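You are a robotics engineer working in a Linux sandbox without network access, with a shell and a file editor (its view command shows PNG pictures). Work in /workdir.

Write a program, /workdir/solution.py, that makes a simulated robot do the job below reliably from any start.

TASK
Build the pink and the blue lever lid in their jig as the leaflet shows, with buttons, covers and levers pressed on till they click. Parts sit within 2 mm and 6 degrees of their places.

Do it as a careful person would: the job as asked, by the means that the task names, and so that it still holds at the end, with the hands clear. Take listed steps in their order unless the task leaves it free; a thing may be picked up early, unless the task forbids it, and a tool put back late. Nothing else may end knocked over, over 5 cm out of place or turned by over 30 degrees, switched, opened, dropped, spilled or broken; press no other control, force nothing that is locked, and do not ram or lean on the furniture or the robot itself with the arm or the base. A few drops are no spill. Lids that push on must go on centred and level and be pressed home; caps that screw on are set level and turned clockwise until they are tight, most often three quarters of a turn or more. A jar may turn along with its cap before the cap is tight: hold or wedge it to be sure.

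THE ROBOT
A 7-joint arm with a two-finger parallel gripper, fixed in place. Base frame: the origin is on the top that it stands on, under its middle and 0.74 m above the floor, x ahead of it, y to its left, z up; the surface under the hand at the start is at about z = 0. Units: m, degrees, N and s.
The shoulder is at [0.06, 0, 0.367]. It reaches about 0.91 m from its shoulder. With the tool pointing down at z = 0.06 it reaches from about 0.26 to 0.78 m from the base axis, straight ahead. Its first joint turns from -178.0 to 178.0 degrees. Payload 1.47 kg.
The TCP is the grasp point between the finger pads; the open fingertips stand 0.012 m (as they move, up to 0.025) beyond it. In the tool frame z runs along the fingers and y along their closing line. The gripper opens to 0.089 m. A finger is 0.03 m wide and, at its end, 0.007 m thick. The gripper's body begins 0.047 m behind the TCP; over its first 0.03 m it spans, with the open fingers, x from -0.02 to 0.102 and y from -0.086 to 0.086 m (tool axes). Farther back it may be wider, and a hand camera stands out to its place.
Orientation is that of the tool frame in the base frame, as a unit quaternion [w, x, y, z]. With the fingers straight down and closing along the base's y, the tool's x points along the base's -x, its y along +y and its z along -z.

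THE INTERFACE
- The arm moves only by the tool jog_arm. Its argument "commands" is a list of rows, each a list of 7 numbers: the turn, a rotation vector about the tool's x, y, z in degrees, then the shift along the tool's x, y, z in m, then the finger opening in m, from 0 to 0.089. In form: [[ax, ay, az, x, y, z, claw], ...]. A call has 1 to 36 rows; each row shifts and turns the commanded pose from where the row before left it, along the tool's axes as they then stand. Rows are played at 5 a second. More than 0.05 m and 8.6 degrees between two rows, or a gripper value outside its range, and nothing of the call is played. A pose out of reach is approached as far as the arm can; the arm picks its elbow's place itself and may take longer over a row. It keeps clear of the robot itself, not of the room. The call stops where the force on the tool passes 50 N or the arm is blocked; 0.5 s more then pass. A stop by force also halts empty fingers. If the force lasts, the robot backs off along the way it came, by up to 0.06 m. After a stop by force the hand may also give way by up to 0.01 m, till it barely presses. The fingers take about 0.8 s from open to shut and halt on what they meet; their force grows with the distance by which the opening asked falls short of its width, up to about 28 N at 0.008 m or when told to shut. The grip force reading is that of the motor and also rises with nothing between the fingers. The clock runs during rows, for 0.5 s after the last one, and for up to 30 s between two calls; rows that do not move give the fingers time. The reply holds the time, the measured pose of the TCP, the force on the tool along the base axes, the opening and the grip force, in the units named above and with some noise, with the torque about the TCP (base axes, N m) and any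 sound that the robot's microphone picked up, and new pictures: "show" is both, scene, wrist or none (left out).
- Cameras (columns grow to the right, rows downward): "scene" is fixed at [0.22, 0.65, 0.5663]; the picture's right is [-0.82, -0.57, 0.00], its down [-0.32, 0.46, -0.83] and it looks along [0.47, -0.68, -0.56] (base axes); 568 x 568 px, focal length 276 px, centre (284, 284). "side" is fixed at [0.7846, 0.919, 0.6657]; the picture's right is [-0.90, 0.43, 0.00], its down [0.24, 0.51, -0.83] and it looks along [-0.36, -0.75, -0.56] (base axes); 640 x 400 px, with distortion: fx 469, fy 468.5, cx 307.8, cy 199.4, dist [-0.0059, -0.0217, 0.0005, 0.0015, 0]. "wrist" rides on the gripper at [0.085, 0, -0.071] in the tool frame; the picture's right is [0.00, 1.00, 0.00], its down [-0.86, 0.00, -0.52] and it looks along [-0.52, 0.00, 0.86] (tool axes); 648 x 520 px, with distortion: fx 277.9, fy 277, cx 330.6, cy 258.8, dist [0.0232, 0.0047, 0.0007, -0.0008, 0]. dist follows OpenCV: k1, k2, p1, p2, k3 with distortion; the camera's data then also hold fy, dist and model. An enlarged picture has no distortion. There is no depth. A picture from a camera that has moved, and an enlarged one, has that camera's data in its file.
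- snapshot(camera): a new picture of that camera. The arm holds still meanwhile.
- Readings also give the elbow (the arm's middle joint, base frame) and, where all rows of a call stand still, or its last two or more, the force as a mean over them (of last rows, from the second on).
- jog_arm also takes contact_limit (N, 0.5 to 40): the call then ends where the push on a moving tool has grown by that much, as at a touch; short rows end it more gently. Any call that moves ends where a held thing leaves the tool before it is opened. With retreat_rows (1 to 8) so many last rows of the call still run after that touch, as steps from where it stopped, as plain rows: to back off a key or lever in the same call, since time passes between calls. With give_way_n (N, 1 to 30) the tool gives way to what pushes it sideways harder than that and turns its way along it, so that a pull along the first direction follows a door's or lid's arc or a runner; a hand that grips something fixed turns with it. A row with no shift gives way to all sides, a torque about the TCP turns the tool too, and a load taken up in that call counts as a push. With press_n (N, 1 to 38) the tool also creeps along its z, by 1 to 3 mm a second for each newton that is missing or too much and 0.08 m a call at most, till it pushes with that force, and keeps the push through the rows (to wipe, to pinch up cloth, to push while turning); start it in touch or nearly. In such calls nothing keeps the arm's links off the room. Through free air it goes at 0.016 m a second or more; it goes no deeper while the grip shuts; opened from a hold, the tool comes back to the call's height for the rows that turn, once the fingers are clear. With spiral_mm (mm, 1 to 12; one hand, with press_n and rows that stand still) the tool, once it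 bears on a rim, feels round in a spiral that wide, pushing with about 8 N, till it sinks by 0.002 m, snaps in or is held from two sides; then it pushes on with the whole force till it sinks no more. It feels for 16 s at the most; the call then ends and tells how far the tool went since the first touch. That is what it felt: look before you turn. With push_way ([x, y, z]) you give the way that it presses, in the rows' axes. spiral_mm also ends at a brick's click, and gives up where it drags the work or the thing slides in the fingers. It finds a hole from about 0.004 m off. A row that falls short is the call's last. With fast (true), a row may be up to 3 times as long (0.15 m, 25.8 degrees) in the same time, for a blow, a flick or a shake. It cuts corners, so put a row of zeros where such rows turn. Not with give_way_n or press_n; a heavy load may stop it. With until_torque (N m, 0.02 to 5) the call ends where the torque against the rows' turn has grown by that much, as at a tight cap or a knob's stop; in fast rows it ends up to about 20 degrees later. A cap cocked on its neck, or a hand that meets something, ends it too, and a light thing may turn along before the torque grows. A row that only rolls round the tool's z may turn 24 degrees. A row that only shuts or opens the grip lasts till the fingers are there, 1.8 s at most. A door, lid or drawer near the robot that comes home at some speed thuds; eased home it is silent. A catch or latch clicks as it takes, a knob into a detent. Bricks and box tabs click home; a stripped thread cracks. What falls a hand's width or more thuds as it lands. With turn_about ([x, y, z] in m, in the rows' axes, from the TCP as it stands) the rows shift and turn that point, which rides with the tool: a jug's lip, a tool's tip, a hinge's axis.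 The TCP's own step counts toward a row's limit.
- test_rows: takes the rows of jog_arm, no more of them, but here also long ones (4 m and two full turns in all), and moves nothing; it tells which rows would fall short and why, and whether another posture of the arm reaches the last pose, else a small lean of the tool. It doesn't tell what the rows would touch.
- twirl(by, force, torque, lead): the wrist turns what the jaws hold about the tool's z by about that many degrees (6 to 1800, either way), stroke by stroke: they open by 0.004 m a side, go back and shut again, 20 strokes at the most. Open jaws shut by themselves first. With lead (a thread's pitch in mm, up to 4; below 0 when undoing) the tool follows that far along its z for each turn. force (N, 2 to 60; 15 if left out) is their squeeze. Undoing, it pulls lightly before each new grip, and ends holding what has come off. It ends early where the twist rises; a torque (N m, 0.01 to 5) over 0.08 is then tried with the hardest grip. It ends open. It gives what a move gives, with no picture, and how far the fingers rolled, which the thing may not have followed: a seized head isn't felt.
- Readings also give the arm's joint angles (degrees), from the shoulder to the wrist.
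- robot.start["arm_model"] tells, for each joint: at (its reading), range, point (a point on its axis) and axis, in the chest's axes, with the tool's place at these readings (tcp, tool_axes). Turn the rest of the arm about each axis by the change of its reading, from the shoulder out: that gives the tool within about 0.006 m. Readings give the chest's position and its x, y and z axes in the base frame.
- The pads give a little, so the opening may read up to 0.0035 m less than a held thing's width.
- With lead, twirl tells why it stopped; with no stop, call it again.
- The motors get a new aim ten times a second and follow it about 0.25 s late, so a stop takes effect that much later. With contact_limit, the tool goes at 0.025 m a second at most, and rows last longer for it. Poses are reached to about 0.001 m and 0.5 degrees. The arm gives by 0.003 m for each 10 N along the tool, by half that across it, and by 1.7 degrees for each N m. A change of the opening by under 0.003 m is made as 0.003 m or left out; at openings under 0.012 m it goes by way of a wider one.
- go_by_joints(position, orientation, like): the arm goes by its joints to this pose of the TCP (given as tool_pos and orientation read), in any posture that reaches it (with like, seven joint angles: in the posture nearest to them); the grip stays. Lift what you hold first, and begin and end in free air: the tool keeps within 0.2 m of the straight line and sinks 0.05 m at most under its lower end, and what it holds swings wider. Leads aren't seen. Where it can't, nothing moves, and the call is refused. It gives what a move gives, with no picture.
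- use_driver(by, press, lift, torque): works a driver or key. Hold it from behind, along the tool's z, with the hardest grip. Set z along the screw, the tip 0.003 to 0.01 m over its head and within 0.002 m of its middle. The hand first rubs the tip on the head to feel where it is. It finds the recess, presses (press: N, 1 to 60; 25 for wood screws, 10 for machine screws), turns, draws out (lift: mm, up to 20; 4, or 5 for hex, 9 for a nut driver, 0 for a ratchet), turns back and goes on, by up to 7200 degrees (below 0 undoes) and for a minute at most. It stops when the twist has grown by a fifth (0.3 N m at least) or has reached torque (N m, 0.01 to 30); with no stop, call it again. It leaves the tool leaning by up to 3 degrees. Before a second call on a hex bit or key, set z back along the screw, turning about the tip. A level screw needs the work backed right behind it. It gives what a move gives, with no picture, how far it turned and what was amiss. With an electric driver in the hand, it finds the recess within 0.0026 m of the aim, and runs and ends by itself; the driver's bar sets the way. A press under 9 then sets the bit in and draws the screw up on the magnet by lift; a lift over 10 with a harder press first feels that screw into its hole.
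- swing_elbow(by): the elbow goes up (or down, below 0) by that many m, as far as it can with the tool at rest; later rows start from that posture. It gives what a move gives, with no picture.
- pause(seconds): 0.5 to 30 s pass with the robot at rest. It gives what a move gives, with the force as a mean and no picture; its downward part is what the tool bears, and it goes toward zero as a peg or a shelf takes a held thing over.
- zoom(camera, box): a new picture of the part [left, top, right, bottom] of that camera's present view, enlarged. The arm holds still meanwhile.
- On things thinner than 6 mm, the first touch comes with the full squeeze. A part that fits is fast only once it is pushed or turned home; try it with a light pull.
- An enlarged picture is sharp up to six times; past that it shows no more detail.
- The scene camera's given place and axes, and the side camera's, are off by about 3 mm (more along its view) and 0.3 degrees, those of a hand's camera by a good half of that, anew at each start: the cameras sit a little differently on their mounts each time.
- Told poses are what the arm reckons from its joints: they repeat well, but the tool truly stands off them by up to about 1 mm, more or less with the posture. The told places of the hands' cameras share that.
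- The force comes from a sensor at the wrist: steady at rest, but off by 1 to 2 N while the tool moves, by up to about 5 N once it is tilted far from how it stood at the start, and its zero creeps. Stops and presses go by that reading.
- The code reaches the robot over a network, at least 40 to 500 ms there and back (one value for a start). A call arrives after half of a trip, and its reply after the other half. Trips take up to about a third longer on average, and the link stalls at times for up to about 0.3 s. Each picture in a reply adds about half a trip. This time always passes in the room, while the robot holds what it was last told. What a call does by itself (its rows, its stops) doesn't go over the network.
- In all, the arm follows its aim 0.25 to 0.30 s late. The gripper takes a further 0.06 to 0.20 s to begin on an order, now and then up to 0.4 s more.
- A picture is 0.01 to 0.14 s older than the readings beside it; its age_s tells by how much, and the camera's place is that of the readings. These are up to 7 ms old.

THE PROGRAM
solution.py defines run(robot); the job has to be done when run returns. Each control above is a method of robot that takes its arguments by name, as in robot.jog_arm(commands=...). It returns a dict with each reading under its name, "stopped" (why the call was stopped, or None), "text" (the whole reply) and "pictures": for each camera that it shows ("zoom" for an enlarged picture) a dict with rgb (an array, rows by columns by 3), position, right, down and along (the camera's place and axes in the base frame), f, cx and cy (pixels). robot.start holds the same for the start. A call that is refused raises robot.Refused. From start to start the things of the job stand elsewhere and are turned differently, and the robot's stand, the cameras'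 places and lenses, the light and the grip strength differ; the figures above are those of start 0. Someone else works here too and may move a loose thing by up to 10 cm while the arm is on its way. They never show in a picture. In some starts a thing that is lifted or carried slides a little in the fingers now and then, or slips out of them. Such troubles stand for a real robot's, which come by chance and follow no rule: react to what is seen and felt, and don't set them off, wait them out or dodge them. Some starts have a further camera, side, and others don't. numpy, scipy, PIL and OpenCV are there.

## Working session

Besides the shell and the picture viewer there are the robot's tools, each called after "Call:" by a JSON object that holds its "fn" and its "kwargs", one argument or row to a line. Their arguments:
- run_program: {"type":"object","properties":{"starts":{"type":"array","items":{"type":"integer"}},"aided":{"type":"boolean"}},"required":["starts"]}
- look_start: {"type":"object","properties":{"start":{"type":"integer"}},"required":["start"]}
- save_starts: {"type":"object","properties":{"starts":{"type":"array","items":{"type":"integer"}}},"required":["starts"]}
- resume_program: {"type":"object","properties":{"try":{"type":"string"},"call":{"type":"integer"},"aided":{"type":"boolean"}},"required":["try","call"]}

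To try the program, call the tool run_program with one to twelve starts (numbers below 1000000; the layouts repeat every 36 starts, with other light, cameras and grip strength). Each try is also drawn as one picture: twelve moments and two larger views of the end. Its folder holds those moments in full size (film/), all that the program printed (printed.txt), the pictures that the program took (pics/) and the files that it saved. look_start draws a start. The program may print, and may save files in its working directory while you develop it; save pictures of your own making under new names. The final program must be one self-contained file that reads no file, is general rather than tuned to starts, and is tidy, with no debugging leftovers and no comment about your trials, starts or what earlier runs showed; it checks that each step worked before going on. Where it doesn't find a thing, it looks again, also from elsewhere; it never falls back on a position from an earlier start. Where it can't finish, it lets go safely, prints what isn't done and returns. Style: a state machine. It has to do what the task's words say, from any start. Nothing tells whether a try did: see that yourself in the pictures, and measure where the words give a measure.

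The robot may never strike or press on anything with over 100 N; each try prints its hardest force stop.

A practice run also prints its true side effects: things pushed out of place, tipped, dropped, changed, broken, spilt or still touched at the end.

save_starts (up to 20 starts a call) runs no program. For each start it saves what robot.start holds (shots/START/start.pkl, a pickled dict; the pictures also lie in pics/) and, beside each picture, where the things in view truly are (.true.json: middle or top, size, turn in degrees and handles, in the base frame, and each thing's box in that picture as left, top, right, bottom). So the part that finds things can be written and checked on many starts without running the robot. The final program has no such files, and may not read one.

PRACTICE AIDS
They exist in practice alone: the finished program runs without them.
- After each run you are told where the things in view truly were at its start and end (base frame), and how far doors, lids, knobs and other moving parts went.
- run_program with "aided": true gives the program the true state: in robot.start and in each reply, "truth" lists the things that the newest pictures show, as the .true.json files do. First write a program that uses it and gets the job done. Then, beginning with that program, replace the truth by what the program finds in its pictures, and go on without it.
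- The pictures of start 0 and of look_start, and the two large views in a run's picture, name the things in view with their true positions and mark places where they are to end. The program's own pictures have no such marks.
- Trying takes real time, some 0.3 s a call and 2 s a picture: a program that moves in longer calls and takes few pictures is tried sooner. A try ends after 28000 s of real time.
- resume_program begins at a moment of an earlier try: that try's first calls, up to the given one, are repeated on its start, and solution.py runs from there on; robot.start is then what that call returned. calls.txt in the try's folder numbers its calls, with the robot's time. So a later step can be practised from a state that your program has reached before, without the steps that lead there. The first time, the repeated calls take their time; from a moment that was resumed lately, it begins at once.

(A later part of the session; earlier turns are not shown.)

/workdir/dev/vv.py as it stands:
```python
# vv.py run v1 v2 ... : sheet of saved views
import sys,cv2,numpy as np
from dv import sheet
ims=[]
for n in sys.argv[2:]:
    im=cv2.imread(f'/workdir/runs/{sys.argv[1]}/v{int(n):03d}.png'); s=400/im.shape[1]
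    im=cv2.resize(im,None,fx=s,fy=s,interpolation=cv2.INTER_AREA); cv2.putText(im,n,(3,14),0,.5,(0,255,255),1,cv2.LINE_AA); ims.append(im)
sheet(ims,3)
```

```bash
cd /workdir/runs; for r in 130 138; do echo == $r; n=$(grep -n "STATE press lever pink" 077_start$r/log.txt | head -1 | cut -d: -f1); tail -n +$n 077_start$r/log.txt | grep -E "pressed|stopped|heard|click|snap|thud|STATE press" | cut -c1-250 | head -40; done; grep -n "def trace" -A14 ../dev/dbg.py
```

```text
== 130
STATE press lever pink 703 s call 407
   t608.0 [ 21.9 457.4  90.7   0.1   0.   22.4] J [ 23.  24.  -1. 131.   1.  25. -23.] F [ 0.  -0.1  0.1] g0.0  stopped in row 9: the force on the tool changed by as much as was asked; the commanded pose now lies on the row's line, as far along as th
pressed 0 force 36.4 [ 0.8  0.3 -1.3]
TROUBLE it did not click 
STATE press lever pink 748 s call 428
   t627.4 [ 21.7 458.9  90.6   0.1   0.   22.6] J [ 22.  24.  -0. 131.   0.  25. -23.] F [ 0.2  0.  -0.1] g0.0  stopped in row 9: the force on the tool changed by as much as was asked; the commanded pose now lies on the row's line, as far along as th
pressed 0 force 39.8 [ 1.1  0.  -1.4]
TROUBLE it did not click 
STATE press lever pink 790 s call 448
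   t647.6 [ 22.1 458.   90.4   0.1   0.   22.2] J [ 22.  24.   0. 131.   0.  25. -22.] F [ 0.2  0.  -0.1] g0.0  stopped in row 8: the force on the tool changed by as much as was asked; the commanded pose now lies on the row's line, as far along as th
pressed 0 force 43.5 [ 0.7  0.3 -1.2]
TROUBLE it did not click 
STATE press lever pink 832 s call 470
   t669.5 [ 21.7 456.2  90.4   0.   -0.1  22.6] J [ 21.  24.   0. 132.  -0.  25. -22.] F [ 0.3  0.1 -0.3] g0.0  stopped in row 8: the force on the tool changed by as much as was asked; the commanded pose now lies on the row's line, as far along as th
pressed 0 force 43.6 [ 0.5  0.3 -1.2]
TROUBLE it did not click 
STATE press lever pink 875 s call 492
   t691.5 [ 21.9 459.3  90.4   0.1   0.   22.4] J [ 21.  24.   1. 131.  -1.  25. -22.] F [-0.1  0.2 -0.1] g0.0  stopped in row 9: the force on the tool changed by as much as was asked; the commanded pose now lies on the row's line, as far along as th
pressed 0 force 43.3 [ 0.4  0.4 -1.2]
TROUBLE it did not click 
STATE press lever pink 916 s call 514
   t713.4 [ 22.  456.2  90.3   0.1   0.   22.3] J [ 21.  24.   1. 131.  -1.  25. -22.] F [-0.4 -0.3 -0.4] g0.0  stopped in row 9: the force on the tool changed by as much as was asked; the commanded pose now lies on the row's line, as far along as th
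pressed 0 force 42.7 [ 0.6  0.1 -1.1]
TROUBLE it did not click 
STATE press lever pink 959 s call 536
   t735.4 [ 21.9 458.4  90.4  -0.1   0.1  22.4] J [ 20.  24.   1. 131.  -2.  25. -21.] F [ 0.3 -0.1  0. ] g0.0  stopped in row 9: the force on the tool changed by as much as was asked; the commanded pose now lies on the row's line, as far along as th
pressed 0 force 42.9 [ 1.3  0.5 -1.2]
TROUBLE it did not click 
== 138
STATE press lever pink 703 s call 410
   t603.8 [ 16.  366.8  90.1   0.1  -0.2  29.9] J [ 16.  13.   0. 150.   0.  17. -30.] F [-0.2 -0.3  1.2] g0.0  stopped in row 8: the force on the tool changed by as much as was asked; the commanded pose now lies on the row's line, as far along as th
pressed 0 force 39.3 [ 0.3  0.3 -1. ]
TROUBLE it did not click 
STATE press lever pink 739 s call 430
   t620.3 [ 15.7 368.3  90.1   0.    0.   30.2] J [ 15.  13.   0. 150.  -0.  17. -30.] F [-0.5 -0.4  1.2] g0.0  stopped in row 9: the force on the tool changed by as much as was asked; the commanded pose now lies on the row's line, as far along as th
pressed 0 force 40.2 [ 0.7  0.6 -1. ]
TROUBLE it did not click 
STATE press lever pink 764 s call 447
   t637.3 [ 16.3 367.4  90.1   0.    0.   29.6] J [ 15.  13.   1. 150.  -0.  17. -29.] F [-0.2 -0.3  1.1] g0.0  stopped in row 8: the force on the tool changed by as much as was asked; the commanded pose now lies on the row's line, as far along as th
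pressed 0 force 47.9 [ 0.8  0.2 -1. ]
TROUBLE it did not click 
STATE press lever pink 795 s call 467
   t656.4 [ 15.8 366.   90.2   0.    0.   30.1] J [ 15.  13.   1. 150.  -1.  17. -30.] F [-0.7 -0.5  1.1] g0.0  stopped in row 9: the force on the tool changed by as much as was asked; the commanded pose now lies on the row's line, as far along as th
pressed 0 force 47.4 [ 0.9  0.2 -1. ]
TROUBLE it did not click 
STATE press lever pink 825 s call 487
   t675.5 [ 16.  368.8  90.1   0.    0.   29.9] J [ 14.  13.   1. 150.  -1.  17. -29.] F [-0.4 -0.3  1.1] g0.0  stopped in row 8: the force on the tool changed by as much as was asked; the commanded pose now lies on the row's line, as far along as th
pressed 0 force 47.6 [ 0.6  0.4 -1. ]
TROUBLE it did not click 
STATE press lever pink 860 s call 507
   t694.6 [ 16.1 365.4  90.2   0.    0.   29.8] J [ 14.  13.   2. 150.  -1.  17. -29.] F [ 0.  -0.1  1. ] g0.0  stopped in row 8: the force on the tool changed by as much as was asked; the commanded pose now lies on the row's line, as far along as th
pressed 0 force 47.2 [ 0.7  0.1 -1. ]
TROUBLE it did not click 
STATE press lever pink 895 s call 527
   t714.6 [ 16.  366.7  90.    0.    0.   29.9] J [ 14.  13.   2. 150.  -2.  17. -29.] F [ 0.1 -0.1  1. ] g0.0  stopped in row 8: the force on the tool changed by as much as was asked; the commanded pose now lies on the row's line, as far along as th
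pressed 0 force 47.0 [ 0.4 -0.2 -0.9]
TROUBLE it did not click 
6:def trace(arm,r):
7-    note('   t%.1f'%r.get('time',0),polar(arm.pose).round(1),'J',arm.joints.round(0),'F',arm.force.round(1),'g%.1f'%arm.gap,r.get('heard',''),r['stopped'] or '', 'REACH' if 'reach' in r['text'] else '')
8-def keep(view,arm):
9-    _N[0]+=1; note('   view',_N[0])
10-    cv2.imwrite('v%03d.png'%_N[0],view.rgb[...,::-1])
11-    _pk.dump(dict(f=view.focal,cx=view.centre[0]+.5,cy=view.centre[1]+.5,pose=view.pose,hand=arm.pose,gap=arm.gap),open('v%03d.pkl'%_N[0],'wb'))
12-import io as _io, base64 as _b64, zlib as _zl, os as _os
13-class Counted:
14-    def __init__(s,robot,n=0): s.robot,s.n,s.start,s.Refused=robot,n,robot.start,robot.Refused
15-    def __getattr__(s,name):
16-        def call(**k):
17-            s.n+=1; return getattr(s.robot,name)(**k)
18-        return call
19-class _P(_pk.Pickler):
20-    def persistent_id(s,o):
```

```bash
cd /workdir/dev; cat src/b_things.py; python3 vv.py 077_start130 61 62; ls ../runs/077_start130/film
```

```text
def label_marks(x):
    corners = [(x - 25, 39, 12.2), (x + 25, 39, 12.2), (x + 25, 53, 12.2), (x - 25, 53, 12.2)]
    return strokes(zip(corners, np.roll(corners, 1, 0)), 3)


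def nest_pieces(x):
    return [Round(36, 11, 26, x=x), Round(26.2, 20, 60, x=x, cut=True), Round(26.2, 24.5, 26, 27.7, x=x, cut=True),
            Round(18.2, 12, 60, x=x, cut=True), Round(18.2, 19, 20, 19.2, x=x, cut=True)]


JIG = Shape([box((-99, 99), (-44, 54), (0, 12)), box((-123, 123), (-12, 12), (0, 4)),
             *nest_pieces(55), *nest_pieces(-55)], 3, np.vstack([label_marks(55), label_marks(-55)]))
LABELS_AND_SCREWS = Shape([*(box((x - 26, x + 26), (38, 54), (11.5, 12.5)) for x in (55, -55)),
                           *(Round(6, 4, 8, x=x) for x in (111, -111))])

VALVE = Shape([Round(17.5, 0, 3.3), Round(3.5, 3.3, 45), Round(3.5, 45, 46, 2.5)])
SEAL = Shape([Round(17, 0, 3), Round(7, 3, 11), Round(3.9, 0, 11, cut=True)])
STOPPER = Shape([Round(24, 0, 3.5, 25.5), Round(25.5, 3.5, 23), Round(25.5, 23, 24, 24.5),
                 Round(22.4, 13.3, 60, cut=True), Round(14, 0, 1.8, 13.6, cut=True),
                 Round(13.6, 1.8, 11.7, 3.9, cut=True), Round(3.9, 0, 13.3, cut=True)], 2)
BUTTON = Shape([Round(7, 0, 10), Round(7, 10, 11, 2), Round(3.7, 0, 8, cut=True), Round(4.4, 0, 0.7, 3.7, cut=True)], 1,
               Round(7, 7.75, 8.05).edges(1.5))
COVER = Shape([Round(30, 0, 26.8), Prism([(14.4, -7.6), (29, -7.6), (33.9, 0), (29, 7.6), (14.4, 7.6)], 18, 26.8),
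               Round(30, 0, 18), box((-29, 14.4), (-7.6, 7.6), (18, 26.8), cut=True),
               box((-31, -28), (-7.6, 7.6), (18, 28), cut=True), Round(9, 14, 18, cut=True),
               Round(22.4, 0, 14, cut=True), Round(26.7, 0, 4.6, 26, cut=True)], 2)
SLOT_ENDS = Shape([box((-40, 40), (-7, 7), (17, 28)), box((-12, 12), (-8, 8), (16, 29), cut=True)])
LEVER = Shape([box((-12.5, 33), (-7, 7), (0.4, 3.6)), box((29.2, 33), (-7, 7), (-5, 0.4)),
               Prism([(-12.5, -8.9), (-12.5, 8.9), (-28.4, 8.9), (-31.5, 7.6), (-32.8, 4.5), (-32.8, -4.5),
                      (-31.5, -7.6), (-28.4, -8.9)], 0.7, 8.5)])
SPRING = Shape([Round(5.8, 0, 15.7), Round(4.7, 0, 15.7, cut=True)], 0.8)
TURNS = np.linspace(0, 6, 150)
COIL = 5.1 * compass(360 * TURNS) + np.outer(np.interp(TURNS, (0, 1, 5, 6), (0.4, 1.65, 14.55, 15.8)), Z)
REST = Shape([box((-24.7, 24.7), (-15.5, 15.5), (0, 4)), box((-24.7, 24.7), (-4.7, 4.7), (4, 17.5))], 2)
LEAFLET = Shape([Prism([(-56, 264), (92, 0), (95, 0), (-54, 266)], -210, 210, frame(turn=np.full(3, 120 / np.sqrt(3)))),
                 box((-210, 210), (-97, 93), (0, 2))], 10)
WALLS = Shape([box((-900, 900), (-300, -105), (0, 1200)), box((-900, -650), (-105, 1200), (0, 1200)),
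               box((650, 900), (-105, 1200), (0, 1200))])
BENCH = box((-620, 620), (-85, 660), (-10, 10))
MID_BENCH = box((-540, 540), (-20, 560), (-10, 10))
TABLE = Shape([box((-1500, 1500), (-1500, 1500), (-100, 0))])
POLE = Shape([Round(32, 100, 1000)], 10)
STAND = Shape([box((-138, 139), (-131, 217), (69, 103)), Round(110, 0, 69), Round(63, 103, 290, x=60),
               Round(100, 290, 440, x=60)], 10)


@dataclass(eq=False)
class Kind:
    """A kind of thing: its colours, and the turns from upright in which it can lie on the bench."""
    name: str
    shape: Shape
    colours: tuple
    lies: tuple = ((0, 0, 0),)
    is_round: bool = True

    @property
    def rolls(self):
        return self.is_round and any(0 < lie[1] < 180 for lie in self.lies)


KINDS = {kind.name: kind for kind in (
    Kind("valve", VALVE, ("pale",), ((0, 0, 0), (0, 108, 0))),
    Kind("seal", SEAL, ("orange",), ((0, 0, 0), (0, 90, 0), (0, 180, 0))),
    Kind("stopper", STOPPER, ("pink", "blue"), ((0, 0, 0), (0, 90, 0), (0, 180, 0))),
    Kind("spring", SPRING, ("wire",), ((0, 0, 0), (0, 90, 0))),
    Kind("button", BUTTON, ("red",), ((0, 0, 0), (0, 90, 0), (0, 180, 0))),
    Kind("cover", COVER, ("pink", "blue"), ((0, 0, 0), (0, -90, 0), (0, 180, 0)), False),
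    Kind("lever", LEVER, ("pale",), ((0, -5, 0), (90, 0, 0), (-90, 0, 0), (179.7, 0, -10)), False),
    Kind("rest", REST, ("black",), is_round=False))}
JIG_KIND = Kind("jig", JIG, ("grey",), is_round=False)


@dataclass(eq=False)
class Thing:
    """Something in the room. The margin is the distance to keep from it, the weight how well it was seen.

    Its rivals are other ways to lie that fit the picture nearly as well. A perched part has fallen onto the jig.
    """
    name: str
    shape: Shape
    pose: np.ndarray
    margin: float = 1.5
    colour: str = ""
    weight: float = 0
    examined: bool = False
    perched: bool = False
    tints: list = field(default_factory=list)
    rivals: list = field(default_factory=list)

    @property
    def middle(self):
        return moved(self.pose, self.shape.middle)

    @property
    def corners(self):
        return moved(self.pose, self.shape.corners)

    def stands_over(self, point):
        footprint = cv2.convexHull(np.float32(self.corners[:, :2]))
        return cv2.pointPolygonTest(footprint, (float(point[0]), float(point[1])), True) > -3

    def overlaps(self, other):
        """Whether two sightings cannot both be true; a part may well lie on a rest."""
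        alike = (self.name == "rest") == (other.name == "rest")
        return alike and (self.stands_over(other.middle) or other.stands_over(self.middle))


def fingertip(gap):
    """How far the fingertips stand beyond the TCP at this opening."""
    return 12 + 55 * (np.sqrt(1 - (0.6448 - (89 - gap) / 110) ** 2) - 0.7644)


def hand_boxes(gap):
    """The hand as ranges of x, y and z in the tool's axes: first the two blades, then the rest."""
    half, tip = gap / 2, fingertip(gap)
    fingers = [((-x, x), sorted((side * (half + inner), side * (half + outer))), (tip - back, tip - front))
               for x, inner, outer, front, back in ((15, 0, 7, 0, 42), (9, 7, 12.5, 14, 42), (15, 3, 17, 42, 56),
                                                    (17, 3, 32, 55, 72))
               for side in (1, -1)]
    reach = 50 + 0.41 * gap
    return fingers + [((-21, 21), (-reach, reach), (-80, -47)), ((-38, 38), (-55, 55), (-150, -80)),
                      ((62, 104), (-22, 22), (-102, -52)), ((38, 80), (-15, 15), (-150, -95)),
                      ((-78, -38), (-28, 28), (-155, -85))]


@lru_cache(None)
def hand_shape(gap):
    return Shape([box(*ranges) for ranges in hand_boxes(gap)[:9]], 5)


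@lru_cache(None)
def hand_balls(gap):
    """Rows of (x, y, z, radius) that cover the hand's surface."""
    rows = []
    for number, ranges in enumerate(hand_boxes(gap)):
        step, radius = (5, 0) if number < 4 else (9, 1.5) if number < 8 else (18, 4)
        grid = np.array(list(product(*(np.linspace(a, b, int(np.ceil((b - a) / step)) + 1) for a, b in ranges))))
        skin = grid[box(*ranges).distance(grid) > -0.01]
        rows.append(np.c_[skin, np.full(len(skin), radius)])
    return np.vstack(rows)
00_0s.png
01_38s.png
02_62s.png
03_108s.png
04_138s.png
05_194s.png
06_241s.png
07_332s.png
08_412s.png
09_567s.png
10_662s.png
11_754s.png
```

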